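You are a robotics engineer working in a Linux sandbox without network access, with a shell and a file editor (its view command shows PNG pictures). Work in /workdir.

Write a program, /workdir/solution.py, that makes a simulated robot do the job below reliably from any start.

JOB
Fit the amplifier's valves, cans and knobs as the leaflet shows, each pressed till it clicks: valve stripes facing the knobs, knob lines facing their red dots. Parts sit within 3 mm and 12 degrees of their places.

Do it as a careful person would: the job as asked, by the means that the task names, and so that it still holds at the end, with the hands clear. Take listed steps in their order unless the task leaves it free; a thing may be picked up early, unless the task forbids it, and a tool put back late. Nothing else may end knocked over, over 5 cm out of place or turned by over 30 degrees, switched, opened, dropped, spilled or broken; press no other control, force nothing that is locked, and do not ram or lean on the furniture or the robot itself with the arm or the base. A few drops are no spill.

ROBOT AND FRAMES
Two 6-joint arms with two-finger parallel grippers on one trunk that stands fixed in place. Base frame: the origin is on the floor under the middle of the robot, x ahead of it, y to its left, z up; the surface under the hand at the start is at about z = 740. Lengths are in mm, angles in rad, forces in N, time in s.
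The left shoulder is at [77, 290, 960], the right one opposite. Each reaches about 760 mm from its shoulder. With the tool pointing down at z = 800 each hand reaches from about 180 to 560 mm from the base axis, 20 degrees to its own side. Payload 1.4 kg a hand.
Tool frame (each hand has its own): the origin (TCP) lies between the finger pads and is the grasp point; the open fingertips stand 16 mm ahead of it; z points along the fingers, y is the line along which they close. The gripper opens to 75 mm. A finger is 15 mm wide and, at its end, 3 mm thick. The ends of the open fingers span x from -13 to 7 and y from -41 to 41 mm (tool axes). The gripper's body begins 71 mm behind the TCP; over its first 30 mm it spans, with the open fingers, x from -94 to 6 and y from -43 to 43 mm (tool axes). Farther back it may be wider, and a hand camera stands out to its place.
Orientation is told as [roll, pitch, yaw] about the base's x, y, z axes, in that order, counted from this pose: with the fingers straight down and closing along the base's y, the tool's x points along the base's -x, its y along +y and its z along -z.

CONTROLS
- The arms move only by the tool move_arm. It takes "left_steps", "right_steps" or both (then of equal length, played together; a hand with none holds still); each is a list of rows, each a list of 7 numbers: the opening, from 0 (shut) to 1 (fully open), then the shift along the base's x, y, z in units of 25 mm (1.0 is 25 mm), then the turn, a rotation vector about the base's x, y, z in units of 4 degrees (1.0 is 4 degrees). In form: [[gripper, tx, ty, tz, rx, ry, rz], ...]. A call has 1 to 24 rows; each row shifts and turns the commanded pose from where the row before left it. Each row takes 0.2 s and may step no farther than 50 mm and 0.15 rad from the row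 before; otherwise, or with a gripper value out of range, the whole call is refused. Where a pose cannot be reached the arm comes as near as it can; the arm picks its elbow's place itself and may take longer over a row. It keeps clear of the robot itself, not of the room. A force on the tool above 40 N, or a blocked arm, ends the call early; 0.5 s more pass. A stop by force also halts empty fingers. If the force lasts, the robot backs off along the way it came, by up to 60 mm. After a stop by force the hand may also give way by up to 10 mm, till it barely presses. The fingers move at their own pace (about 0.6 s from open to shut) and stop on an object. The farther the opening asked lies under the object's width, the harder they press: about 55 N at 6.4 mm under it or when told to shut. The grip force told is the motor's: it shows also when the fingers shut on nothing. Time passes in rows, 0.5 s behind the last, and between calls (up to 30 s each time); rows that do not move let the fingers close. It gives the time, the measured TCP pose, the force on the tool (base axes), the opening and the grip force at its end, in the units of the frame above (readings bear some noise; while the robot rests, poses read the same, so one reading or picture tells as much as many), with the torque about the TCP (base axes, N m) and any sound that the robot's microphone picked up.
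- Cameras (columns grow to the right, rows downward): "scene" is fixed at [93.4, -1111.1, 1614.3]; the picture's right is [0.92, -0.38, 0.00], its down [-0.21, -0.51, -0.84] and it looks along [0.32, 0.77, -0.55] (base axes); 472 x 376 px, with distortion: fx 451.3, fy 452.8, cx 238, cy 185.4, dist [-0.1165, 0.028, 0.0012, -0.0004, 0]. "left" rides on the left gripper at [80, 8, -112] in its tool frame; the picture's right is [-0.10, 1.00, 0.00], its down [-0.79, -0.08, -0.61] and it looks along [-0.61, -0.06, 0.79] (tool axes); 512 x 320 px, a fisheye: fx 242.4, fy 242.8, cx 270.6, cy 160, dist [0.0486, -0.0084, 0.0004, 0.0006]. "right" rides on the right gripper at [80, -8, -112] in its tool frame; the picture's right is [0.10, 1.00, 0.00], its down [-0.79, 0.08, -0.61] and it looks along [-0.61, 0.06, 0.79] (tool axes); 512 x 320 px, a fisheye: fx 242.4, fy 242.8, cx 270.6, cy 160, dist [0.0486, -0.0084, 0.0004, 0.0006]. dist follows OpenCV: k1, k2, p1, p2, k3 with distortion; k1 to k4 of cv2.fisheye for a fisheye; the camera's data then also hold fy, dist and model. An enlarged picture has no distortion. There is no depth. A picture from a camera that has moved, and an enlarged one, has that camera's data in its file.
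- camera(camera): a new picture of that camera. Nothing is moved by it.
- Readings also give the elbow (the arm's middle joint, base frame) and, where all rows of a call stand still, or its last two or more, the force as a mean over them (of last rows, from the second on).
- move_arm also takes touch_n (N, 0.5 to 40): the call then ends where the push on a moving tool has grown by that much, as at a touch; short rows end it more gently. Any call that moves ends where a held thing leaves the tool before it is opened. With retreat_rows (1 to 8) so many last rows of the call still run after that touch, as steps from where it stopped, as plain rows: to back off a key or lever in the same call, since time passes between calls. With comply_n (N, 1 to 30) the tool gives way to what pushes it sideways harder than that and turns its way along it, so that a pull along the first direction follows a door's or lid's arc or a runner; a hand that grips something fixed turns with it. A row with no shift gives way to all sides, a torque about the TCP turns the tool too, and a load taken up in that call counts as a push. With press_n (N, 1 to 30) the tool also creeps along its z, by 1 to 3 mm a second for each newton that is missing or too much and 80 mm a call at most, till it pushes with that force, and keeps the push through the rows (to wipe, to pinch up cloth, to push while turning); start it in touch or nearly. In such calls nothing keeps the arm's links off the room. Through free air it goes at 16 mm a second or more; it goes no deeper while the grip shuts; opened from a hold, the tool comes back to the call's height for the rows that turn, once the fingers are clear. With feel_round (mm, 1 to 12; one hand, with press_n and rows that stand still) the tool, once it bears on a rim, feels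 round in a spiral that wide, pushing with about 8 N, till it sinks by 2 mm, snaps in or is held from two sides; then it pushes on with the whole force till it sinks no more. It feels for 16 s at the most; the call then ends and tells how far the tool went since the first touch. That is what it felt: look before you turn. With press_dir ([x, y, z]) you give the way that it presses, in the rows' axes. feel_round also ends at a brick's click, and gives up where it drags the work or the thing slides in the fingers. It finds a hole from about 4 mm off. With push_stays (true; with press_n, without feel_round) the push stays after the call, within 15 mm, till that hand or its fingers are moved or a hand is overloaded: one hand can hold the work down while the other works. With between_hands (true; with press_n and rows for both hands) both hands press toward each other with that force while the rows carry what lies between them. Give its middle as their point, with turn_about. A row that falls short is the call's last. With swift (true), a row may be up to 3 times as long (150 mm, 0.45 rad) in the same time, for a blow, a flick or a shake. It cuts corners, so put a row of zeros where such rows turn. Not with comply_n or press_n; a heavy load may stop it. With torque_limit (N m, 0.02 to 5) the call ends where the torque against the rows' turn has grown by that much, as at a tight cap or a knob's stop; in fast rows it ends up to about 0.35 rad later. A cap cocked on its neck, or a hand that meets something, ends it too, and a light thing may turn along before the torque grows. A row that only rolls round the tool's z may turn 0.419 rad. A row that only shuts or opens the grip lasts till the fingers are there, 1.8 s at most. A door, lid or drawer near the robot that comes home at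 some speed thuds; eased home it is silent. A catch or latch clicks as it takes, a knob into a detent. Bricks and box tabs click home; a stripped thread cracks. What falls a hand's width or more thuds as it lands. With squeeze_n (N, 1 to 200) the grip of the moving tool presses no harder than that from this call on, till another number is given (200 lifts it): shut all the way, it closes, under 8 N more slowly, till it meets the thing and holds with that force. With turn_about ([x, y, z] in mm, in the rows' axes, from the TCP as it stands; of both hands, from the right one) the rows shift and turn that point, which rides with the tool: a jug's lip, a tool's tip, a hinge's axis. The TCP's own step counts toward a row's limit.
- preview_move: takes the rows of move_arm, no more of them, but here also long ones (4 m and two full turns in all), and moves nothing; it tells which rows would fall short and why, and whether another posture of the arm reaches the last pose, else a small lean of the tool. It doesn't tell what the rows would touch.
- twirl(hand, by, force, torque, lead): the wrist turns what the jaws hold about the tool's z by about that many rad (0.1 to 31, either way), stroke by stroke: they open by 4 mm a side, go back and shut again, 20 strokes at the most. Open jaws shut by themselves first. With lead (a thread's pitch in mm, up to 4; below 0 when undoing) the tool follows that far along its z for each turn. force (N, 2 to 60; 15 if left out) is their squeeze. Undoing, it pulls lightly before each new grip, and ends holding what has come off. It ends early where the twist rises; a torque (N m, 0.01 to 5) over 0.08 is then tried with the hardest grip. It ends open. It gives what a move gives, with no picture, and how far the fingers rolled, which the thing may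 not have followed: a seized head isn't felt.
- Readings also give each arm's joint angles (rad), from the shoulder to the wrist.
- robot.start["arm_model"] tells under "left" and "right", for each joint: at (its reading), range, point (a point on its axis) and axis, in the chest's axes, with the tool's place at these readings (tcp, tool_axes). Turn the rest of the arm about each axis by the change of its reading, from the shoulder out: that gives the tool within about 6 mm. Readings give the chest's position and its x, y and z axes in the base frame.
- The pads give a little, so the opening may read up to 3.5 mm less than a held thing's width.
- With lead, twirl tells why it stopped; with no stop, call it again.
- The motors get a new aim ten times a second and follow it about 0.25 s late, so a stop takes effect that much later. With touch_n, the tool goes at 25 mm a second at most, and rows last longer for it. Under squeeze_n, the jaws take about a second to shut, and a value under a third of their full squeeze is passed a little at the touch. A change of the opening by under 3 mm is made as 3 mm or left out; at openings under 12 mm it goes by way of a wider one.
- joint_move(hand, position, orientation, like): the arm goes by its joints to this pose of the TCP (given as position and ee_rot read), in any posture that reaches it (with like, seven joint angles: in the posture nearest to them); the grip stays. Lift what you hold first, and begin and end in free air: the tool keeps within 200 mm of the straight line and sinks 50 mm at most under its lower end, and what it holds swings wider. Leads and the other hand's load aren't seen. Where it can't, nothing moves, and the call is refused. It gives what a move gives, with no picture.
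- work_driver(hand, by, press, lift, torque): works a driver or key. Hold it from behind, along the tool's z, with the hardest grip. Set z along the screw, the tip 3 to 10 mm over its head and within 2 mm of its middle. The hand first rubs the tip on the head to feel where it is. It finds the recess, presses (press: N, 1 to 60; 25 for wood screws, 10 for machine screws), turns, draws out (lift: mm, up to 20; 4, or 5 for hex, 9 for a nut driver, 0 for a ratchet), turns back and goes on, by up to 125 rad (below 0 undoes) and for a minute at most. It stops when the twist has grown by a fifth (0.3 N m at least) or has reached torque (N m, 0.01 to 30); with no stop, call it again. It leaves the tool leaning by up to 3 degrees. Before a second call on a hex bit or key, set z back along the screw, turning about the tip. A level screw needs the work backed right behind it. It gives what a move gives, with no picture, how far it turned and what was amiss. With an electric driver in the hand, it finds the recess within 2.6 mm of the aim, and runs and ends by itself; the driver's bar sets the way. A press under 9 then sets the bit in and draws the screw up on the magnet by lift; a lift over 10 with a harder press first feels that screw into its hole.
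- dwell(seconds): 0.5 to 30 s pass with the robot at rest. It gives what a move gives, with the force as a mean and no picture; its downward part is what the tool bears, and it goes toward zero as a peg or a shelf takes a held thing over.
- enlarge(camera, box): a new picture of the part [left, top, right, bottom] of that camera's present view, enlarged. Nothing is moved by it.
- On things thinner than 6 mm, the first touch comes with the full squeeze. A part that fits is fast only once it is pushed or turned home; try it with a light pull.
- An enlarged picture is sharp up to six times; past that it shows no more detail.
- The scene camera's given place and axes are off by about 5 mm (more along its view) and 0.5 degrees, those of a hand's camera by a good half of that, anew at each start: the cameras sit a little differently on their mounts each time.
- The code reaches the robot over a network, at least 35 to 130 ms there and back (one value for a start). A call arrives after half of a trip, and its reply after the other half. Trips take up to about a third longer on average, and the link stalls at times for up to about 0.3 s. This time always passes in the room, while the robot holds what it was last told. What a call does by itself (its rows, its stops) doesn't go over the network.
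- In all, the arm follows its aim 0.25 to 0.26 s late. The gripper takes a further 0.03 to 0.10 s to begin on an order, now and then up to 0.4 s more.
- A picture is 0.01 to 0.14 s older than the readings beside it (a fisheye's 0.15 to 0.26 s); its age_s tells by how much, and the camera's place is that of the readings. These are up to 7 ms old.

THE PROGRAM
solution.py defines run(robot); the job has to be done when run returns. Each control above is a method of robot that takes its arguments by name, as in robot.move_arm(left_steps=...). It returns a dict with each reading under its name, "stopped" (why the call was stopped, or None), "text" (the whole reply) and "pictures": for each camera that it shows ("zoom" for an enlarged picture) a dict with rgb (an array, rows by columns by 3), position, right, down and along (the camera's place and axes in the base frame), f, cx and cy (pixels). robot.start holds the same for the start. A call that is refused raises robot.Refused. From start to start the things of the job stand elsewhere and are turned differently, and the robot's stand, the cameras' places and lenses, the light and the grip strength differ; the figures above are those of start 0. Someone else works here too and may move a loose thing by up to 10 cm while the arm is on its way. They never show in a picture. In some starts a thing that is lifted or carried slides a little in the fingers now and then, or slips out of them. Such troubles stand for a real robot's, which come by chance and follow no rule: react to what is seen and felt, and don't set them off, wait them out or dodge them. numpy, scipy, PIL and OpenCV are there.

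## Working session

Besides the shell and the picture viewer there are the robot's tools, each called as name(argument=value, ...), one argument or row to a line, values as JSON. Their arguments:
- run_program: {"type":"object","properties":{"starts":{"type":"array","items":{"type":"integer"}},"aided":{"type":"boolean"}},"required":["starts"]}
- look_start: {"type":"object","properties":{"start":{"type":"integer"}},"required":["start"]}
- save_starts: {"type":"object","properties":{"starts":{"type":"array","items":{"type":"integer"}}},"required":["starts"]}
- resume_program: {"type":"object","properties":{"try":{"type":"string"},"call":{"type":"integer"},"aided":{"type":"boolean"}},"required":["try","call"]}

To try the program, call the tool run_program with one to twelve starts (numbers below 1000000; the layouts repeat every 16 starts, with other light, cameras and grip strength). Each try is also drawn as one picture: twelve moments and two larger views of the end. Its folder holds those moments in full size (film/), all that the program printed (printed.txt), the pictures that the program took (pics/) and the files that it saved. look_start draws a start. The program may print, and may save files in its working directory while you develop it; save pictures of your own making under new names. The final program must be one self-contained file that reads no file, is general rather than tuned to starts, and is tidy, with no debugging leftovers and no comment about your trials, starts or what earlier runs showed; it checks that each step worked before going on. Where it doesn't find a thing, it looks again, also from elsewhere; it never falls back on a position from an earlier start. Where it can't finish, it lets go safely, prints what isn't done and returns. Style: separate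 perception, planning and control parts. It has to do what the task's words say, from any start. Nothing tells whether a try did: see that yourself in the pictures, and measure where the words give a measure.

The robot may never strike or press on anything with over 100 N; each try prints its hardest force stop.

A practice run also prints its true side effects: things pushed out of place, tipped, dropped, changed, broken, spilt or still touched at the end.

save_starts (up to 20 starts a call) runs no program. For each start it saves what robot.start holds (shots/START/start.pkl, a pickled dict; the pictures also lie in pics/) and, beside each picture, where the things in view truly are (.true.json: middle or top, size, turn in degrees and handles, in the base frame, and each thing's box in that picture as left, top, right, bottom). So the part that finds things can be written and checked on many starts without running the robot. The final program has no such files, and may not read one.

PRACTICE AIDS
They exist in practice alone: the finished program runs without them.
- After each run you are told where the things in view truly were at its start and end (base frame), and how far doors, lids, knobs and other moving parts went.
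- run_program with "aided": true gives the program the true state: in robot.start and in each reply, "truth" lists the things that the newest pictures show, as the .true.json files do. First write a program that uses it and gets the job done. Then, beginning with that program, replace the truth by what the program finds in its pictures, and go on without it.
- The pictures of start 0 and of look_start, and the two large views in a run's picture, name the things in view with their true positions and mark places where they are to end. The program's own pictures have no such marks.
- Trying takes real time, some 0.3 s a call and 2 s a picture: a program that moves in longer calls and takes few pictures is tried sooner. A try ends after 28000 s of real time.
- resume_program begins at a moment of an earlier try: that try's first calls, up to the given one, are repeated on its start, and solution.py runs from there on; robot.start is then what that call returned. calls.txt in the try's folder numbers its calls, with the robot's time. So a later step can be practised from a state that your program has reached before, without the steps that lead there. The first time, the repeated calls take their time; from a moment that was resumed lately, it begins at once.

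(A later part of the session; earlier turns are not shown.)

```bash
cd /workdir && cat src/d_parts.py
```

```text
# ======================================================================================
# Perception: segmenting pictures, and finding the parts, boards and leaflet in them
# ======================================================================================

class Segmenter:
    """A small U-Net that labels each pixel; its weights are at the end of this file."""
    LAYERS = ((3, 12, 24), (3, 24, 24), (1, 96, 32), (3, 32, 32), (1, 128, 32), (3, 32, 32), (1, 128, 32),
              (3, 32, 32), (3, 32, 32), (3, 32, 32), (3, 32, 24), (3, 24, 24), (1, 24, 13))
    COLOURS = np.float32([[0.4, 3, 1.5], [0.4, -3, 1.5], [0.4, 0, -3]])
    BEST_SCALE = 2.2  # pixels to the millimetre

    def __init__(self):
        stream = io.BytesIO(lzma.decompress(base64.b85decode("".join(WEIGHTS.split()))))
        self.layers = []
        for size, inputs, outputs in self.LAYERS:
            step, bias = np.frombuffer(stream.read(4 * outputs), "<f2").astype(np.float32).reshape(2, -1)
            weights = np.frombuffer(stream.read(size * size * inputs * outputs), np.int8)
            self.layers.append((weights.reshape(size, size * inputs, outputs) * step, bias))

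    def layer(self, index, x, floor=0.0):
        weights, out = self.layers[index]
        size, (rows, columns, _) = len(weights), x.shape
        x = np.pad(x, ((size // 2,) * 2, (size // 2,) * 2, (0, 0)))
        x = np.concatenate([x[:, k:k + columns] for k in range(size)], -1)
        for k in range(size):
            out = out + x[k:k + rows] @ weights[k]
        return np.maximum(out, floor)

    def __call__(self, rgb, scale):
        def halved(x):
            return np.concatenate([x[i::2, j::2] for i in (0, 1) for j in (0, 1)], -1)

        def doubled(x):
            return cv2.resize(x, None, fx=2, fy=2, interpolation=cv2.INTER_LINEAR)

        size = [16 * max(4, round(n * min(1, self.BEST_SCALE / scale) / 16)) for n in rgb.shape[1::-1]]
        x = (np.log(cv2.resize(rgb, size, interpolation=cv2.INTER_AREA) + np.float32(12)) - 4.5) @ self.COLOURS
        levels = []
        for index in (0, 2, 4, 6):
            x = self.layer(index, halved(x))
            x = x + self.layer(index + 1, x)
            levels.append(x)
        x = levels[2] + doubled(x + self.layer(8, x))
        x = levels[1] + doubled(x + self.layer(9, x))
        x = levels[0] + doubled(self.layer(10, x))
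        odds = np.exp(np.minimum(self.layer(12, x + self.layer(11, x), -60), 60))
        odds[..., :TOP] /= odds[..., :TOP].sum(-1, keepdims=True)
        odds[..., TOP:] /= 1 + odds[..., TOP:]
        return np.ascontiguousarray(np.moveaxis(np.uint8(255 * odds + 0.5), -1, 0))


def hidden(eyes, points, solids, balls):
    """Whether the sight line from each eye to each point is cut by a solid or a ball."""
    eyes, points = np.broadcast_arrays(eyes, points)
    length = np.linalg.norm(eyes - points, axis=-1)
    back = (eyes - points) / length[..., None]

    def passes(centres, radii):
        ahead = back @ centres.T - np.sum(back * points, -1, keepdims=True)
        along = np.clip(ahead, 0, length[..., None])
        square = np.sum(points**2, -1, keepdims=True) + np.sum(centres**2, -1) - 2 * points @ centres.T
        return (square - 2 * along * ahead + along**2 < radii**2) & (along < length[..., None] - 45)

    cut = np.zeros(length.shape, bool) if balls is None else passes(balls[0], balls[1] + 1).any(-1)
    for solid in solids:
        near = passes(solid.pose[None, :3, 3], np.linalg.norm(solid.half))[..., 0] & ~cut
        if near.any():
            steps = np.minimum(np.arange(4, 240, 5), length[near, None])
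            cut[near] = solid.distance(points[near, None] + back[near, None] * steps[..., None]).min(-1) < 0
    return cut


def in_sight(view, points, solids):
    """Whether each point is in the picture with nothing known before it."""
    seen = view.inside(view.project(points), 3)
    seen[seen] = ~hidden(view.camera[:3, 3], points[seen], solids, view.balls)
    return seen


CIRCLE = turn(2, np.arange(360) * DEG)[:, :, 0]


def lathe(profile, step=5):
    profile = np.array(profile, float)
    return (profile[:, 0, None, None] * CIRCLE[::step] + profile[:, 1, None, None] * UP).reshape(-1, 3)


def outlines_of(kind):
    """The convex shapes that a part shows: points, label, and the side a flat one is seen from."""
    shapes = [(lathe(profile), label, 0) for profile, label in zip(kind.pieces, (kind.label, GLASS))]
    shapes.append((lathe(kind.pieces[0][:1]), BOTTOM, -1))
    return shapes if kind.is_valve else shapes + [(lathe(kind.pieces[0][-1:]), TOP, 1)]


BOARD_OUTLINE = [(np.vstack([10 * CIRCLE[::30] + (x, y, z) for x in (-55, 55) for y in (-90, 90) for z in (-18, 0)]), BOARD, 0)]
SHEET = apply(leaflet_sheet(np.eye(4)), plane_grid(np.linspace(-210, 210, 15), np.linspace(-148, 148, 11))[..., [0, 2, 1]]).reshape(-1, 3)


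def hull_points(view, T, points, spacing):
    """Evenly spaced points on the outline of a convex body, and their outward normals in the picture."""
    points = points[apply(inverse(view.camera) @ T, points)[:, 2] > 25]
    if len(points) < 12:
        return np.zeros((0, 3)), np.zeros((0, 2))
    pixels = view.project(apply(T, points))
    ring = cv2.convexHull(pixels.astype(np.float32), returnPoints=False)[:, 0]
    ring = np.append(ring, ring[0])
    along = np.concatenate([[0], np.cumsum(np.linalg.norm(np.diff(points[ring], axis=0), axis=1))])
    marks = np.arange(spacing / 2, along[-1], spacing)
    side = np.searchsorted(along, marks) - 1
    tangent = unit(pixels[ring[side + 1]] - pixels[ring[side]])
    return np.stack([np.interp(marks, along, column) for column in points[ring].T], 1), tangent[:, ::-1] * [1, -1]


def visible_outlines(outlines, T, views, solids, spacing=2.0):
    """For each outline in each view: the view's index, the label, and the points in sight with their normals."""
    lines = []
    for v, view in enumerate(views):
        eye = apply(inverse(T), view.camera[:3, 3])
        for cloud, label, side in outlines:
            if side == 0 or side * unit(eye - cloud.mean(0))[2] > 0.2:
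                points, normals = hull_points(view, T, cloud, spacing)
                seen = in_sight(view, apply(T, points), solids)
                lines += [(v, label, points[seen], normals[seen])] * bool(seen.any())
    return lines


def fit_outlines(outlines, T, views, solids, prior, reaches=(9, 6, 4, 3, 2, 2, 1.5, 1.5), spacing=2.0):
    """The pose near T at which a thing's outlines lie best on the edges of their labels, and the share that do.

    prior(T) gives weighted misses of what else is known about the pose. Each view may
    shift by about its own slack.
    """
    steps = np.array([1e-2] * 3 + [1e-4] * 3)
    shifts, across = np.zeros((len(views), 2)), np.linspace(-1, 1, 13)
    for stage, reach in enumerate(reaches):
        if stage % 2 == 0:
            lines = visible_outlines(outlines, T, views, solids, spacing)
        near = np.array([T] + [nudged(T, step) for step in np.diag(steps)])
        misses = np.array([prior(moved) for moved in near])
        J = (misses[1:] - misses[0]).T / steps
        slack = np.repeat([view.slack for view in views], 2) ** -2.0
        H = np.diag(np.concatenate([[1e-3] * 3 + [1] * 3, slack]))
        H[:6, :6] += J.T @ J
        b = np.concatenate([-J.T @ misses[0], -slack * shifts.ravel()])
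        on_edge = [np.zeros(5)]
        for v, label, points, normals in lines:
            view, world = views[v], apply(near, points)
            scale, pixels = view.scale(world[0]), view.project(world)
            out = normals * scale[:, None]
            chance = view.chance(label, (pixels[0] + shifts[v] * scale[:, None])[:, None] + out[:, None] * reach * across[:, None])
            offset = (chance[:, 1:] + chance[:, :-1]).mean(1) * reach - reach
            on_edge.append(chance[:, :2].mean(1) * (1 - chance[:, -2:].mean(1)))
            weight = on_edge[-1] / (1 + (2 * offset / reach)**2) / (reach**2 / 9 + (1.2 / scale)**2)
            weight /= 2 if label in (TOP, BOTTOM) else 1
            J = np.zeros((len(points), len(b)))
            J[:, :6] = np.sum((pixels[1:] - pixels[0]) * normals, -1).T / steps / scale[:, None]
            J[:, 6 + 2 * v:8 + 2 * v] = normals
            H, b = H + J.T @ (J * weight[:, None]), b + J.T @ (weight * offset)
        x = np.linalg.solve(H, b)
        T, shifts = nudged(T, x[:6]), shifts + x[6:].reshape(-1, 2)
    return T, np.concatenate(on_edge).mean()


def near_pose(kind, T, shift, tilt):
    """A prior that keeps a part near a pose, and keeps its roll."""
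    about = pose(p=kind.middle)
    return lambda moved: difference(T @ about, moved @ about) / [shift, shift, shift, tilt, tilt, 1e-3]


def level_at(z):
    """A prior that keeps a thing level at a height."""
    return lambda T: np.array([(T[2, 3] - z) / 0.3, T[2, 0] / 1e-3, T[2, 1] / 1e-3])


@functools.cache
def surface_of(kind):
    """Points on a part with their normals, and whether each is glass, top and bottom."""
    rows = []
    for piece, profile in enumerate(kind.pieces):
        heights = np.arange(profile[0, 1] + 2, profile[-1, 1] - 1, 4 if kind.top < 20 else 7)
        for radius, height in zip(np.interp(heights, profile[:, 1], profile[:, 0]), heights):
            rows += [(*(radius - 1) * out[:2], height, *out, piece, 0, 0) for out in CIRCLE[::30]]
    for (radius, height), side in ((kind.pieces[0][0], -1), (kind.pieces[-1][-1], 1)):
        shares = (0.85,) if kind.is_valve else (0.35, 0.6, 0.8)
        rows += [(*point, 0, 0, side, 0, side > 0, side < 0) for share in shares * bool(radius)
                 for point in lathe([(radius * share, height)], 40)]
    return np.array(rows, float)


def agreement(kind, poses, views, solids, roughly=False):
    """How well (0 to 1) the labels show a part at each pose, and how many views' worth of it was in sight."""
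    surface = surface_of(kind)
    glass, top, bottom = surface[:, 6:].T
    points = apply(poses, surface[:, :3])
    normals = surface[:, 3:6] @ np.swapaxes(poses[:, :3, :3], 1, 2)
    total, sight = np.zeros(len(poses)), np.zeros(len(poses))
    for view in views:
        pixels = view.project(points)
        weight = np.maximum(np.sum(unit(view.camera[:3, 3] - points) * normals, -1), 0)
        weight /= weight.sum(1, keepdims=True) + 1e-6
        if roughly:
            weight *= view.inside(pixels) * in_sight(view, points.mean((0, 1))[None], solids)
        else:
            weight *= in_sight(view, points, solids)
        if not weight.any():
            continue
        chance = view.chance(kind.label, pixels)
        if kind.is_valve:
            chance = chance * (1 - 0.8 * glass) + view.chance(GLASS, pixels) * (0.6 + 0.4 * glass)
        else:
            chance *= 1 - 0.4 * np.abs(view.chance(TOP, pixels) - top) - 0.4 * np.abs(view.chance(BOTTOM, pixels) - bottom)
        total, sight = total + np.sum(weight * chance, 1), sight + weight.sum(1)
    return total / (sight + 0.02), sight


def flipped(kind, T):
    return T @ pose(np.diag([1.0, -1, -1]), 2 * kind.middle)


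def levelled(kind, T):
    """T made exactly upright or upside down if it is so within what a fit can tell."""
    axis = T[:3, 2]
    if abs(axis[2]) < np.cos((15 if kind.top < 20 else 5) * DEG):
        return T
    middle = apply(T, kind.middle)
    return along_axis(np.sign(axis[2]) * UP, middle, T[:3, 0]) @ pose(p=-kind.middle)


def refit(kind, T, views, solids):
    """A loose part's pose fitted from near T, and the share of its outlines that lie on edges."""
    for _ in range(3):
        start = T
        T, share = fit_outlines(outlines_of(kind), T, views, solids, near_pose(kind, T, 30, 1))
        if share > 0.7 or np.all(distance(start, T) < np.array([2, 0.05])):
            break
    if not kind.is_valve and np.diff(agreement(kind, np.array([T, flipped(kind, T)]), views, solids)[0]) > 0.01:
        T, share = fit_outlines(outlines_of(kind), flipped(kind, T), views, solids, near_pose(kind, flipped(kind, T), 30, 1))
    return levelled(kind, T), share


def fit_held(kind, T, tool, views, solids, play):
    """The pose of a part between the pads of a tool, where it is expected within `play` mm of T
    unless it has slid; its agreement, and how much of it was in sight."""
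    def fitted(start, play, reaches):
        near = near_pose(kind, start, play, 0.025 * play)

        def prior(moved):
            part = inverse(tool) @ moved
            return np.concatenate([near(moved), [apply(part, kind.middle)[1] / 1.5, part[1, 2] / 0.04]])

        return fit_outlines(outlines_of(kind), start, views, solids, prior, reaches)

    best, share = fitted(T, play, (4, 3, 2, 1.5, 1.5, 1.5))
    if share < 0.6:
        grip = tool @ pose(p=PAD)
        pitch, x, z = (a.ravel() for a in np.meshgrid(*[np.arange(-3, 4)] * 3))
        guesses = grip @ pose(turn(1, pitch * 12 * DEG), np.stack([x, 0 * x, z], 1) * 5.0) @ inverse(grip) @ T
        scores = agreement(kind, guesses, views, solids)[0] - 0.004 * (pitch**2 + x**2 + z**2)
        slid, slid_share = fitted(guesses[np.argmax(scores)], 6, (6, 4, 3, 2, 2, 1.5, 1.5, 1.5))
        best = slid if slid_share > share + 0.1 else best
    score, sight = agreement(kind, best[None], views, solids)
    return best, score[0], sight[0]


def votes(views, labels, points):
    """For each label, the share of views that show it at each point; and how many views see each point."""
    total, count = np.zeros((len(labels),) + points.shape[:-1], np.float32), np.zeros(points.shape[:-1], np.float32)
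    for view in views:
        blind = np.zeros(view.size[::-1], np.uint8)
        centres, radii = view.balls
        for pixel, radius, depth in zip(view.project(centres), radii, apply(inverse(view.camera), centres)[:, 2]):
            if depth > radius + 8:
                cv2.circle(blind, [int(p) for p in pixel], int(1.1 * radius * view.f / depth), 1, -1)
        pixels = view.project(points)
        seen = view.inside(pixels) & (view.scale(points) > 0.55)
        seen[seen] = sample(blind, pixels[seen], cv2.INTER_NEAREST) == 0
        count += seen
        for row, label in zip(total, labels):
            row[seen] += view.chance(label, pixels[seen])
    return total / (count + 0.7), count


def all_axes(count=300):
    heights = np.linspace(-1, 1, count)
    return unit(CIRCLE[np.arange(count) * 137 % 360] * np.sqrt(1 - heights**2)[:, None] + heights[:, None] * UP)


def detect_parts(kinds, views, low, high, solids, taken):
    """Parts that the views show between two corners of the table besides those taken, the surest first."""
    cells = np.stack(np.meshgrid(*map(np.arange, (*low, 744), (*high, 870), (6.0,) * 3), indexing="ij"), -1)
    found = []
    for kind, share in zip(kinds, votes(views, [kind.label for kind in kinds], cells)[0]):
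        share = ndimage.gaussian_filter(share**2, 2.0 if kind is CAN else 1.0)
        peaks = (share > 0.04) & (share == ndimage.maximum_filter(share, 5))
        centres = cells[peaks][np.argsort(-share[peaks])]
        for solid in (solid for part in taken for solid in part_solids(part.kind, part.pose)):
            centres = centres[solid.distance(centres) > 3]
        for centre in centres[:len(kind.places) + 2]:
            guesses = along_axis(all_axes(), centre) @ pose(p=-kind.pieces[0][-1, 1] / 2 * UP)
            scores = agreement(kind, guesses, views, solids, roughly=True)[0]
            best = guesses[np.argmax(scores)]
            second = guesses[np.argmax(scores * (np.abs(guesses[:, :3, 2] @ best[:3, 2]) < 0.7))]
            T, share = max((refit(kind, T, views, solids) for T in (best, second)), key=lambda fit: fit[1])
            (score,), (sight,) = agreement(kind, T[None], views, solids)
            if score > 0.55 and sight > 1.3 and TABLE_Z + 3 < apply(T, kind.middle)[2] < 880:
                found.append((Part(kind, T), (score + share) * sight / (sight + 0.3)))
    parts = []
    for part, _ in sorted(found, key=lambda pair: -pair[1]):
        if not any(overlap(part, other) for other in taken + parts):
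            parts.append(part)
    return parts


def overlap(a, b):
    """Whether two parts would stand in the same place."""
    core = apply(a.pose, np.linspace(0.2, 0.8, 5)[:, None] * 2 * a.kind.middle)
    return min(solid.distance(core).min() for solid in part_solids(b.kind, b.pose)) < 4


def detect_boards(views, solids):
    cells = plane_grid(np.arange(200, 900, 6.0), np.arange(-650, 650, 6.0), BOARD_Z)
    share = votes(views, [BOARD], cells)[0][0]
    offsets = plane_grid(np.arange(-20, 21) * 6.0, np.arange(-20, 21) * 6.0)
    angles = np.arange(0, 180, 6) * DEG
    shapes = [np.all(np.abs(offsets @ turn(2, angle))[..., :2] < (65, 100), -1) for angle in angles]
    boards = []
    for _ in range(2):
        scores = np.array([cv2.filter2D(share, -1, np.float32(shape / shape.sum())) for shape in shapes])
        k, row, column = np.unravel_index(np.argmax(scores), scores.shape)
        if scores.max() > 0.3:
            boards.append(fit_board(pose(turn(2, angles[k]), cells[row, column]), views, solids))
            share[board_solid(boards[-1]).distance(cells) < 12] = 0
    return boards


def fit_board(T, views, solids, doubt=30.0):
    def prior(moved):
        return np.concatenate([level_at(BOARD_Z)(moved), difference(T, moved)[[0, 1, 5]] * [1, 1, 100] / doubt])

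    return fit_outlines(BOARD_OUTLINE, T, views, solids, prior, (12, 8, 6, 4, 3, 3), 8)[0]


def detect_leaflet(views, solids):
    cells = np.stack(np.meshgrid(np.arange(560, 1060, 10.0), np.arange(-600, 600, 10.0), np.arange(745, 1010, 10.0),
                                 indexing="ij"), -1)
    share, count = votes(views, [LEAFLET], cells)
    evidence = (share[0] - 0.35) * (count > 0)
    x, y, yaw = np.meshgrid(np.arange(690, 940, 10), np.arange(-380, 380, 20), np.arange(-120, -59, 5) * DEG)
    guesses = pose(turn(2, yaw.ravel()), np.stack([x.ravel(), y.ravel(), np.full(x.size, TABLE_Z)], 1))
    index = (apply(guesses, SHEET) - cells[0, 0, 0]) / 10
    scores = ndimage.map_coordinates(evidence, np.moveaxis(index, -1, 0), order=0).mean(1)
    if scores.max() < 0.1:
        return None
    return fit_outlines([(SHEET, LEAFLET, 0)], guesses[np.argmax(scores)], views, solids, level_at(TABLE_Z),
                        (30, 22, 16, 12, 10, 10), 12)[0]


def mark_patches(kind):
    """Rows of points round a part that its mark would cross, and their normals."""
    if kind.is_valve:
        heights = np.linspace(3, kind.pieces[0][-1, 1] - 2, 6)
        return 15.4 * CIRCLE + heights[:, None, None] * UP, CIRCLE
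    radii = np.linspace(0.5, 0.88, 6) * kind.width / 2
    return radii[:, None, None] * CIRCLE + kind.top * UP, np.tile(UP, (360, 1))


def read_mark(part, views, solids):
    """Updates the odds of where a part's mark is, and rolls its pose to the likeliest place."""
    if part.kind.facing is None:
        return
    points, normals = mark_patches(part.kind)
    points, normals = apply(part.pose, points), normals @ part.pose[:3, :3].T
    total, watched = np.zeros(360), np.zeros(360)
    for view in views:
        pixels = view.project(points)
        weight = face_on(view.camera[:3, 3], points, normals) * in_sight(view, points, solids)
        weight *= np.maximum(view.chance(part.kind.label, pixels), view.chance(MARK, pixels))
        weight *= min(view.scale(part.middle) / 1.6, 1)**2
        total, watched = total + np.mean(weight * view.chance(MARK, pixels), 0), watched + weight.mean(0)
    profile = total / (watched + 0.15)
    peak = np.argmax(ndimage.gaussian_filter1d(profile, 4, mode="wrap"))
    if profile[peak] > 0.4:
        around = peak + np.arange(-20, 21)
        angle = np.average(around, weights=profile[around % 360]**2)
        whole = watched[around[8:-8] % 360].min() > 0.12
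        odds = np.exp(-0.5 * (wrapped((np.arange(360) - angle) * DEG) / DEG / (2 if whole else 5.5))**2)
        odds *= 1 if whole else part.odds + 1e-4
    else:
        odds = (part.odds + 1e-5) * np.exp(-4 * ndimage.uniform_filter1d(np.minimum(watched - 4 * total, 1.5), 12, mode="wrap"))
    peak = np.argmax(ndimage.gaussian_filter1d(odds, 3, mode="wrap"))
    part.pose, part.odds = part.pose @ pose(turn(2, peak * DEG)), np.roll(odds / odds.sum(), -peak)


def face_on(eyes, points, normals):
    """How squarely (0 to 1) each eye sees each patch of a surface."""
    return np.clip(2.5 * np.sum(unit(eyes - points) * normals, -1) - 0.4, 0, 1)
```

run_program(
  starts=[11,5,0,2],
  aided=true,
)

```text
start 11: the program ran to its end; ended at 2025 s after 993 calls; force stops 0; side effects: none; picture: runs/024_start11/film.png
truly, at the start (base frame, mm): valve amplifier middle [510.0, 17.0, 796.0], turned -4.0 degrees; rectifier valve middle [595.0, 186.0, 793.0], turned -55.0 degrees; power valve middle [595.0, 254.0, 794.0], turned -110.0 degrees; power valve middle [592.0, -308.0, 794.0], turned -40.0 degrees; driver valve middle [525.0, 254.0, 781.0], turned -75.0 degrees; driver valve middle [483.0, -397.0, 755.0], turned -3.0 degrees; screening can middle [525.0, 186.0, 792.0], turned -90.0 degrees; screening can middle [608.0, -219.0, 780.0], turned -84.0 degrees; tone knob middle [435.0, 169.0, 767.0], turned -70.0 degrees; volume knob middle [537.0, -217.0, 767.0], turned 83.0 degrees; tone knob middle [423.0, -321.0, 767.0], turned -23.0 degrees; valve board middle [525.0, 220.0, 749.0], turned -90.0 degrees; knob board middle [522.0, -274.0, 749.0], turned -90.0 degrees
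truly, at the end (base frame, mm): valve amplifier middle [510.0, 17.0, 796.0], turned -4.0 degrees; rectifier valve middle [514.0, 79.0, 830.0], turned -4.0 degrees; power valve middle [402.0, 20.0, 831.0], turned -4.0 degrees; power valve middle [617.0, 6.0, 831.0], turned -4.0 degrees; driver valve middle [470.0, 14.0, 818.0], turned -4.0 degrees; driver valve middle [549.0, 8.0, 818.0], turned -4.0 degrees; screening can middle [470.0, 14.0, 830.0], turned -85.0 degrees; screening can middle [549.0, 8.0, 830.0], turned -153.0 degrees; tone knob middle [423.0, -47.0, 804.0], turned -4.0 degrees; volume knob middle [505.0, -51.0, 804.0], turned -3.0 degrees; tone knob middle [587.0, -58.0, 804.0], turned -4.0 degrees; knob board middle [522.0, -274.0, 749.0], turned -90.0 degrees; valve board middle [525.0, 220.0, 749.0], turned -90.0 degrees
Trying again: the left hand is held up on its way to a driver valve.
Trying again: the volume knob cannot be fitted as it is held.
Trying again: the volume knob cannot be fitted as it is held.
Trying again: the volume knob cannot be fitted as it is held.
Trying again: the volume knob cannot be fitted as it is held.
Trying again: the volume knob cannot be fitted as it is held.
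Trying again: the volume knob cannot be fitted as it is held.
All parts are fitted and have clicked home.

start 5: the program ran to its end; ended at 4654 s after 2464 calls; force stops 0; side effects: none; picture: runs/024_start5/film.png
truly, at the start (base frame, mm): valve amplifier middle [496.0, 12.0, 796.0], turned 173.0 degrees; rectifier valve middle [564.0, 186.0, 793.0], turned -73.0 degrees; power valve middle [585.0, 251.0, 794.0], turned -128.0 degrees; power valve middle [356.0, -257.0, 755.0], turned -89.0 degrees; driver valve middle [519.0, 272.0, 781.0], turned -93.0 degrees; driver valve middle [545.0, -403.0, 755.0], turned -178.0 degrees; screening can middle [427.0, 228.0, 780.0], turned -103.0 degrees; screening can middle [525.0, -246.0, 792.0], turned -90.0 degrees; tone knob middle [445.0, 287.0, 767.0], turned -69.0 degrees; volume knob middle [582.0, -255.0, 767.0], turned -96.0 degrees; tone knob middle [471.0, -402.0, 749.0], turned -96.0 degrees; valve board middle [508.0, 240.0, 749.0], turned -108.0 degrees; knob board middle [525.0, -280.0, 749.0], turned -90.0 degrees
truly, at the end (base frame, mm): valve amplifier middle [496.0, 12.0, 796.0], turned 173.0 degrees; rectifier valve middle [489.0, -49.0, 830.0], turned 173.0 degrees; power valve middle [604.0, 4.0, 831.0], turned 174.0 degrees; power valve middle [389.0, 29.0, 831.0], turned 173.0 degrees; driver valve middle [536.0, 14.0, 818.0], turned 174.0 degrees; driver valve middle [457.0, 23.0, 818.0], turned 174.0 degrees; screening can middle [536.0, 14.0, 830.0], turned 80.0 degrees; screening can middle [457.0, 23.0, 830.0], turned -89.0 degrees; tone knob middle [585.0, 72.0, 804.0], turned 174.0 degrees; volume knob middle [504.0, 80.0, 804.0], turned 174.0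 degrees; tone knob middle [423.0, 92.0, 804.0], turned 174.0 degrees; knob board middle [525.0, -280.0, 749.0], turned -90.0 degrees; valve board middle [508.0, 240.0, 749.0], turned -108.0 degrees
Trying again: a power valve is not where it was.
Trying again: no hand could take the power valve to its place.
Trying again: no hand could take the power valve to its place.
Trying again: the driver valve does not go into its place.
Trying again: the driver valve does not go into its place.
Trying again: the driver valve does not go into its place.
Trying again: the driver valve cannot be fitted as it is held.
Trying again: the driver valve cannot be fitted as it is held.
Trying again: the driver valve cannot be fitted as it is held.
Trying again: a screening can is not where it was.
Trying again: the volume knob cannot be fitted as it is held.
Trying again: the volume knob cannot be fitted as it is held.
Trying again: the volume knob cannot be fitted as it is held.
Trying again: the volume knob cannot be fitted as it is held.
Trying again: the volume knob cannot be fitted as it is held.
Trying again: the left arm finds no clear way.
Trying again: the tone knob cannot be fitted as it is held.
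Trying again: the tone knob cannot be fitted as it is held.
Trying again: the tone knob cannot be fitted as it is held.
Trying again: the tone knob cannot be fitted as it is held.
Trying again: the amplifier is not where it was.
Trying again: the tone knob does not go into its place.
All parts are fitted and have clicked home.

start 0: the program ran to its end; ended at 1769 s after 847 calls; force stops 0; side effects: none; picture: runs/024_start0/film.png
truly, at the start (base frame, mm): valve amplifier middle [447.0, -80.0, 796.0], turned 176.0 degrees; rectifier valve middle [595.0, 136.0, 793.0], turned -55.0 degrees; power valve middle [597.0, 305.0, 755.0], turned 179.0 degrees; power valve middle [648.0, -414.0, 755.0], turned -47.0 degrees; driver valve middle [525.0, 204.0, 781.0], turned -75.0 degrees; driver valve middle [508.0, -346.0, 781.0], turned -128.0 degrees; screening can middle [463.0, 114.0, 780.0], turned 116.0 degrees; screening can middle [494.0, -260.0, 780.0], turned -43.0 degrees; tone knob middle [455.0, 170.0, 767.0], turned -50.0 degrees; volume knob middle [430.0, -319.0, 767.0], turned 99.0 degrees; tone knob middle [453.0, -375.0, 767.0], turned 175.0 degrees; valve board middle [525.0, 170.0, 749.0], turned -90.0 degrees; knob board middle [507.0, -312.0, 749.0], turned -88.0 degrees
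truly, at the end (base frame, mm): valve amplifier middle [447.0, -80.0, 796.0], turned 176.0 degrees; rectifier valve middle [443.0, -142.0, 830.0], turned 176.0 degrees; power valve middle [604.0, 305.0, 755.0], turned 180.0 degrees; power valve middle [648.0, -414.0, 755.0], turned -47.0 degrees; driver valve middle [525.0, 204.0, 781.0], turned -75.0 degrees; driver valve middle [508.0, -346.0, 781.0], turned -128.0 degrees; screening can middle [463.0, 137.0, 780.0], turned 90.0 degrees; screening can middle [494.0, -260.0, 780.0], turned -43.0 degrees; tone knob middle [455.0, 170.0, 767.0], turned -50.0 degrees; volume knob middle [430.0, -319.0, 767.0], turned 99.0 degrees; tone knob middle [453.0, -375.0, 767.0], turned 175.0 degrees; knob board middle [507.0, -312.0, 749.0], turned -88.0 degrees; valve board middle [525.0, 170.0, 749.0], turned -90.0 degrees
Trying again: the left hand is held up on its way to a rectifier valve.
Trying again: there is nowhere to set the rectifier valve down.
Trying again: there is nowhere to set the rectifier valve down.
Trying again: a power valve has moved.
Trying again: a power valve has moved.
Trying again: a power valve has moved.
Trying again: a power valve has moved.
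Trying again: the left hand is held up on its way to a power valve.
Trying again: the right arm finds no clear way.
Trying again: the right arm finds no clear way.
Trying again: the right arm finds no clear way.
Stopping: the right arm finds no clear way.
Not fitted: power valve, power valve, driver valve, driver valve, screening can, screening can, volume knob, tone knob, tone knob.

start 2: the program ran to its end; ended at 4690 s after 2193 calls; force stops 0; side effects: none; picture: runs/024_start2/film.png
truly, at the start (base frame, mm): valve amplifier middle [441.0, 1.0, 796.0], turned -3.0 degrees; rectifier valve middle [660.0, 191.0, 759.0], turned 124.0 degrees; power valve middle [566.0, 256.0, 794.0], turned -121.0 degrees; power valve middle [696.0, -375.0, 755.0], turned -78.0 degrees; driver valve middle [497.0, 270.0, 781.0], turned -86.0 degrees; driver valve middle [503.0, -306.0, 781.0], turned -134.0 degrees; screening can middle [503.0, 193.0, 780.0], turned -105.0 degrees; screening can middle [688.0, -238.0, 762.0], turned 1.0 degrees; tone knob middle [426.0, 222.0, 767.0], turned -116.0 degrees; volume knob middle [558.0, -173.0, 749.0], turned 139.0 degrees; tone knob middle [345.0, -314.0, 749.0], turned -178.0 degrees; knob board middle [506.0, -273.0, 749.0], turned -94.0 degrees; valve board middle [491.0, 237.0, 749.0], turned -101.0 degrees
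truly, at the end (base frame, mm): valve amplifier middle [441.0, 1.0, 796.0], turned -3.0 degrees; rectifier valve middle [444.0, 63.0, 830.0], turned -3.0 degrees; power valve middle [333.0, 2.0, 831.0], turned -3.0 degrees; power valve middle [549.0, -7.0, 831.0], turned -3.0 degrees; driver valve middle [481.0, -6.0, 818.0], turned -3.0 degrees; screening can middle [401.0, -3.0, 830.0], turned 145.0 degrees; screening can middle [481.0, -6.0, 830.0], turned 74.0 degrees; tone knob middle [356.0, -65.0, 804.0], turned -4.0 degrees; volume knob middle [438.0, -67.0, 804.0], turned -3.0 degrees; tone knob middle [520.0, -72.0, 804.0], turned -3.0 degrees; knob board middle [506.0, -273.0, 749.0], turned -94.0 degrees; valve board middle [490.0, 237.0, 749.0], turned -101.0 degrees
Trying again: there is nowhere to set the rectifier valve down.
Trying again: there is nowhere to set the rectifier valve down.
Trying again: the left arm finds no clear way.
Trying again: there is nowhere to set the power valve down.
Trying again: there is nowhere to set the power valve down.
Trying again: there is nowhere to set the power valve down.
Trying again: there is nowhere to set the power valve down.
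Trying again: a screening can is not where it was.
Trying again: a screening can is not where it was.
All parts are fitted and have clicked home.
```

```bash
cd /workdir; tail -1 dev/net3.log; cut -c1-190 runs/024_start11/out.txt | grep -v "^ *File\|^  *\^\|^    [a-z]" | grep -v "oracle\|fit_held" | head -190
```

```text
30000 5584 [0.1909 0.008  0.0061 0.0029]
     0 #0    survey 
   162 #69    mark was off 19
   162 #69    leaf err [-16.5  74.   25.7] boards [np.float64(3.5), np.float64(1.5)]
   162 #69    MISSED tone knob [433.1 174.3 767. ]
   162 #69   survey: views 29 boards [array([522.8, 225.8]), array([ 522.7, -268.2])] leaf (array([800.4, -40.5]), -88) to[ 423 -316  768] sc[525 190 791] re[596 193 799] sc[ 608 -214  782] 
   162 #69   pick_up 
   162 #69    examine rectifier valve left [595.8 192.7 798.7]
   202 #76    examine: v[29, 30, 31] [593.1 192.9 798.9] err[ 0.4  0.8 -1.1] tilt 0/0 roll -0 oriented True n=10
   212 #79    sight_in: v32 shift [ 0.9 -2.4 -1.1] err[ 1.3 -1.5 -2.2] tilt 0/0 roll -0
   221 #84    grip: width 38.0 miss [-1.   0.4 -0.4]
   223 #86    inspect: oriented True 1.00
   239 #93    fit rectifier valve left z [ 5.  -0.2 -8.6] cost 1.6
   265 #109    let_in: True (18: z16.3 [-0.6  1.5]) (16: z15.6 [-1.  0.]) (16: z15.9 [-0.  -0.4]) (7: z6.7 [0.2 0.5]) (0: z1.1 [0.2 0.8])
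   268 #110    push: 12N z 1.0
   270 #111    push: 18N z 1.4
   270 #112     >> move_arm heard: snap
   273 #112    push: 24N z 0.0
   277 #114  pick_up 
   277 #114   examine power valve left [592.4 261.1 801.5]
   292 #120   examine: v[42, 43, 44] [593.2 260.8 801.9] err[1.1 0.9 0.9] tilt 0/0 roll -0 oriented True n=9
   298 #123   sight_in: v45 shift [ 0.2 -1.1 -1.8] err[ 1.2 -0.2 -0.9] tilt 0/0 roll -0
   310 #130   grip: width 27.6 miss [-0.9 -0.2 -0.3]
   312 #132   inspect: oriented True 1.00
   330 #140   fit power valve left z [ 3.7  3.3 -8.7] cost 1.1
   361 #158    let_in: True (18: z16.9 [-1.6 -0.5]) (16: z15.8 [ 0.7 -1.1]) (16: z15.2 [-0.5  0.9]) (7: z6.6 [-0.6  0.3]) (0: z1.6 [-0.1 -0.5])
   367 #160    push: 12N z 1.7
   370 #161    push: 18N z 1.9
   373 #162    push: 24N z 1.7
   373 #163     >> move_arm heard: snap
   376 #163    push: 29N z 0.5
   379 #165  pick_up 
   379 #165   examine power valve right [ 594.4 -304.1  801.1]
   392 #171   examine: v[55, 56, 57] [ 595.3 -301.1  799.5] err[ 1.1  1.1 -1.5] tilt 0/0 roll -0 oriented True n=8
   399 #174   sight_in: v58 shift [0.7 1.  0. ] err[ 1.8  2.1 -1.5] tilt 0/0 roll -0
   410 #181   grip: width 28.5 miss [-0.3 -1.7 -0.3]
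   412 #183   inspect: oriented True 1.00
   431 #190   fit power valve right z [ 4.   5.9 -7. ] cost 2.1
   465 #209     push: 6N z 14.3
   467 #210    let_in: False (18: z16.0 [ 0.8 -4.4]) (16: z16.7 [ 0.3 -1.7]) (16: z18.0 [ 1.8 -0.3]) (7: z14.0 [6.1 2.9]) (23: z24.1 [-0.4  0.1])
   476 #216    let_in: True (18: z17.5 [ 0.4 -0.4]) (7: z9.6 [0.1 0.2]) (0: z2.0 [-0.5  1.5])
   478 #217    push: 12N z 2.4
   481 #218    push: 18N z 3.7
   485 #219    push: 24N z 2.8
   485 #220     >> move_arm heard: snap | stops so far: 1 | stopped in row 9 (right hand): the arm was blocked; the commanded pose is now the measured one
   487 #221     >> dwell stops so far: 1
   488 #222     >> joint_move stops so far: 1
   489 #222    push: 29N z 0.6
   489 #223    >> move_arm stops so far: 1
   490 #224    >> move_arm stops so far: 1
   492 #224  pick_up 
   492 #224   examine driver valve left [522.7 260.2 789.1]
   492 #225    >> move_arm stops so far: 1
   499 #227    >> move_arm stops so far: 1
   504 #229    >> move_arm stops so far: 1
   510 #230   examine: v[70, 71, 72] [522.1 261.  789.6] err[-0.4  1.9  1.6] tilt 0/0 roll -0 oriented True n=7
   510 #231   >> move_arm stops so far: 1
   513 #232   >> move_arm stops so far: 1
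   517 #233   sight_in: v73 shift [-0.  -0.6 -0.7] err[-0.4  1.3  0.9] tilt 0/0 roll -0
   517 #234   >> move_arm stops so far: 1
   520 #235   >> move_arm stops so far: 1
   521 #236   >> move_arm stops so far: 1
   522 #237   >> move_arm stops so far: 1
   524 #238   >> move_arm stops so far: 1
   526 #239   >> move_arm stops so far: 1
   527 #240   >> move_arm stops so far: 1
   529 #241   >> move_arm stops so far: 1
   530 #242   >> move_arm stops so far: 1
   531 #242  pick_up TROUBLE the left hand is held up on its way to a driver valve
   531 #242  recover 
   531 #243   >> dwell stops so far: 1
   532 #244   >> move_arm stops so far: 1
   535 #244  pick_up 
   535 #244   examine driver valve left [522.1 260.3 788.9]
   535 #245    >> move_arm stops so far: 1
   542 #247    >> move_arm stops so far: 1
   547 #249    >> move_arm stops so far: 1
   551 #250   examine: v[74, 75, 76] [524.2 260.5 788.3] err[1.6 1.5 0.3] tilt 0/0 roll -0 oriented True n=7
   551 #251   >> move_arm stops so far: 1
   555 #252   >> move_arm stops so far: 1
   559 #253   sight_in: v77 shift [-2.2 -0.9  1. ] err[-0.5  0.6  1.3] tilt 0/0 roll -0
   559 #254   >> move_arm stops so far: 1
   561 #255   >> move_arm stops so far: 1
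   562 #256   >> move_arm stops so far: 1
   564 #257   >> move_arm stops so far: 1
   566 #258   >> move_arm stops so far: 1
   567 #259   >> move_arm stops so far: 1
   568 #260   >> move_arm stops so far: 1
   570 #261   >> move_arm stops so far: 1
   572 #262   >> move_arm stops so far: 1
   573 #263    >> move_arm stops so far: 1
   575 #263   grip: width 26.9 miss [ 2.1 -0.7  2.4]
   575 #264   >> move_arm stops so far: 1
   577 #265   inspect: oriented True 1.00
   577 #266   >> move_arm stops so far: 1
   582 #268   >> move_arm stops so far: 1
   587 #270   >> move_arm stops so far: 1
   593 #271   plan_meeting: 7.4
   593 #271   hand_over left
   593 #272    >> move_arm stops so far: 1
   598 #273    >> move_arm stops so far: 1
   600 #274    >> move_arm stops so far: 1
   602 #275    >> move_arm stops so far: 1
   603 #277    >> move_arm stops so far: 1
   608 #279    >> move_arm stops so far: 1
   611 #281    >> move_arm stops so far: 1
   613 #282    >> move_arm stops so far: 1
   614 #283    >> move_arm stops so far: 1
   616 #284    >> move_arm stops so far: 1
   618 #285    >> move_arm stops so far: 1
   619 #286    >> move_arm stops so far: 1
   621 #287    >> move_arm stops so far: 1
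   622 #288    >> move_arm stops so far: 1
   624 #289    >> move_arm stops so far: 1
   626 #289   hand_over: width 29.2
   626 #290   inspect: oriented True 0.98
   626 #291   >> move_arm stops so far: 1
   631 #293   >> move_arm stops so far: 1
   634 #295   >> move_arm stops so far: 1
   639 #296   plan_meeting: 4.8
   639 #296   hand_over right
   639 #297    >> move_arm stops so far: 1
   645 #298    >> move_arm stops so far: 1
   649 #299    >> move_arm stops so far: 1
   650 #301    >> move_arm stops so far: 1
   654 #303    >> move_arm stops so far: 1
   658 #305    >> move_arm stops so far: 1
   660 #306    >> move_arm stops so far: 1
   662 #307    >> move_arm stops so far: 1
   664 #308    >> move_arm stops so far: 1
   665 #309    >> move_arm stops so far: 1
   667 #310    >> move_arm stops so far: 1
   668 #311    >> move_arm stops so far: 1
   671 #311   hand_over: width 26.2
   671 #312   inspect: oriented True 0.96
   671 #313   >> move_arm stops so far: 1
   676 #314   >> move_arm stops so far: 1
   678 #316   >> move_arm stops so far: 1
   684 #317   >> move_arm stops so far: 1
   686 #319   >> move_arm stops so far: 1
   689 #320   fit driver valve left z [ 4.8  1.  -8.7] cost 1.0
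   689 #321    >> move_arm stops so far: 1
   694 #322    >> move_arm stops so far: 1
   696 #323    >> move_arm stops so far: 1
   700 #325    >> move_arm stops so far: 1
   706 #328    >> move_arm stops so far: 1
   708 #329    >> move_arm stops so far: 1
   710 #330    >> move_arm stops so far: 1
   711 #331    >> move_arm stops so far: 1
   713 #332    >> move_arm stops so far: 1
   714 #335     >> move_arm stops so far: 1
   717 #336     >> move_arm stops so far: 1
   718 #337     >> move_arm stops so far: 1
   720 #338     >> move_arm stops so far: 1
   722 #339     >> move_arm stops so far: 1
   723 #339    let_in: True (18: z16.9 [ 0.1 -0.7]) (16: z16.0 [-0.6 -1.3]) (16: z14.8 [-0.7 -0.1]) (7: z7.1 [ 0.2 -0.6]) (0: z1.4 [ 0.1 -0.2])
   723 #340    >> move_arm stops so far: 1
   728 #341     >> move_arm stops so far: 1
   731 #341    push: 12N z 1.7
   731 #342     >> move_arm stops so far: 1
   734 #342    push: 18N z 1.4
   734 #343     >> move_arm heard: snap | stops so far: 1
   736 #343    push: 24N z 0.4
   736 #344    >> move_arm stops so far: 1
   738 #345    >> move_arm stops so far: 1
   740 #345  pick_up 
   740 #345   examine driver valve right [ 485.8 -401.6  756.2]
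   740 #346    >> move_arm stops so far: 1
   743 #348    >> move_arm stops so far: 1
   748 #350    >> move_arm stops so far: 1
   754 #351    >> move_arm stops so far: 1
   756 #352   examine: v[101, 102, 103] [ 486.1 -400.5  754.7] err[ 0.  -1.5 -0. ] tilt 93/93 oriented False n=6
   756 #353   >> move_arm stops so far: 1
   760 #354   >> move_arm stops so far: 1
   765 #355   >> move_arm stops so far: 1
   768 #356   sight_in: v104 shift [-0.   0.2 -0.4] err[ 0.  -1.3 -0.5] tilt 93/93
   768 #357   >> move_arm stops so far: 1
   770 #358   >> move_arm stops so far: 1
   772 #359   >> move_arm stops so far: 1
   774 #360   >> move_arm stops so far: 1
   775 #361   >> move_arm stops so far: 1
   777 #362    >> move_arm stops so far: 1
   778 #362   grip: width 29.4 miss [-0.6 -0.2  0.5]
   778 #363   >> move_arm stops so far: 1
   780 #365    >> move_arm stops so far: 1
   785 #366    >> move_arm stops so far: 1
   790 #368    >> move_arm stops so far: 1
   795 #370    >> move_arm stops so far: 1
   798 #371    >> move_arm stops so far: 1
   801 #373    >> move_arm stops so far: 1
   806 #375    >> move_arm stops so far: 1
```

View /workdir/runs/024_start11/film.png

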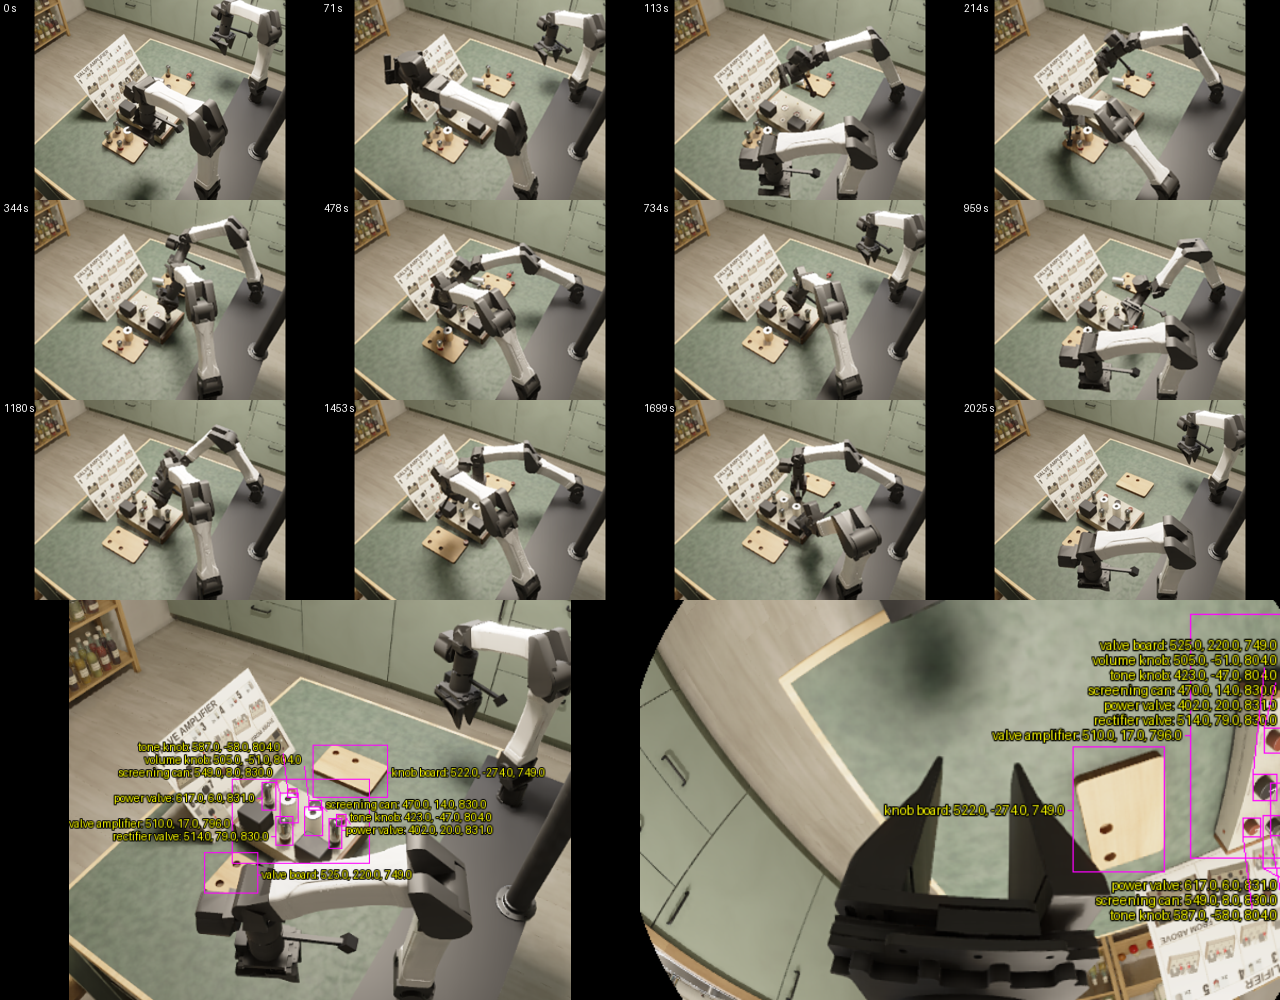

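```bash
cd /workdir && for s in 11 5 0 2; do tail -1 runs/024_start$s/out.txt; ls -l --time-style=full-iso runs/024_start$s/ | awk '{print $5,$7,$9}' | tr '\n' ';'; echo; done; ls -l --time-style=full-iso dev/net3.pkl; head -5 runs/024_start11/calls.txt; ls -l --time-style=full-iso runs/024_start11/pics | awk '{print $7,$9}' | sed -n '2,400p' | awk 'NR%40==0'
```

```text
  2025 #993  cpu 131 views 297
  ;20900 00:00:00.000000000 calls.txt;26144078 18:27:01.960332043 data.pkl;4096 18:28:08.412334471 film;1446006 00:00:00.000000000 film.png;45849 18:27:01.924332041 out.txt;20480 18:26:08.214721103 pics;485 18:27:01.924332041 printed.txt;189151 17:20:45.890020082 solution.py;
  4654 #2464 cpu 245 views 737
  ;54251 00:00:00.000000000 calls.txt;64396241 19:49:08.244512094 data.pkl;4096 19:51:20.316516921 film;1431202 00:00:00.000000000 film.png;63016 19:49:08.137730376 out.txt;53248 19:48:12.772775646 pics;1338 19:49:08.137730376 printed.txt;189151 17:20:44.980211736 solution.py;
  1769 #847  cpu 146 views 279
  ;17682 00:00:00.000000000 calls.txt;25235994 18:17:20.888310805 data.pkl;4096 18:18:32.628313427 film;1355376 00:00:00.000000000 film.png;17658 18:17:20.851240026 out.txt;20480 18:17:03.901568487 pics;743 18:17:20.851240026 printed.txt;189151 17:20:45.820347696 solution.py;
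  4690 #2193 cpu 273 views 696
  ;48112 00:00:00.000000000 calls.txt;66018190 19:52:20.724519129 data.pkl;4096 19:54:28.252523790 film;1418026 00:00:00.000000000 film.png;47422 19:52:20.605965514 out.txt;53248 19:51:30.747995066 pics;561 19:52:20.605965514 printed.txt;189151 17:20:45.760243350 solution.py;
-rw-r--r-- 1 agent agent 312581 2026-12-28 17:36:05.704974287 +0000 dev/net3.pkl
1 1.8 s move_arm
2 4.5 s move_arm
3 4.6 s enlarge
4 10.6 s move_arm
5 12.0 s move_arm
00:00:00.000000000 053_zoom.png
00:00:00.000000000 1013_zoom.png
00:00:00.000000000 144_zoom.png
00:00:00.000000000 228_zoom.png
00:00:00.000000000 318_zoom.png
00:00:00.000000000 396_zoom.png
00:00:00.000000000 465_zoom.png
00:00:00.000000000 531_zoom.png
00:00:00.000000000 610_zoom.png
```

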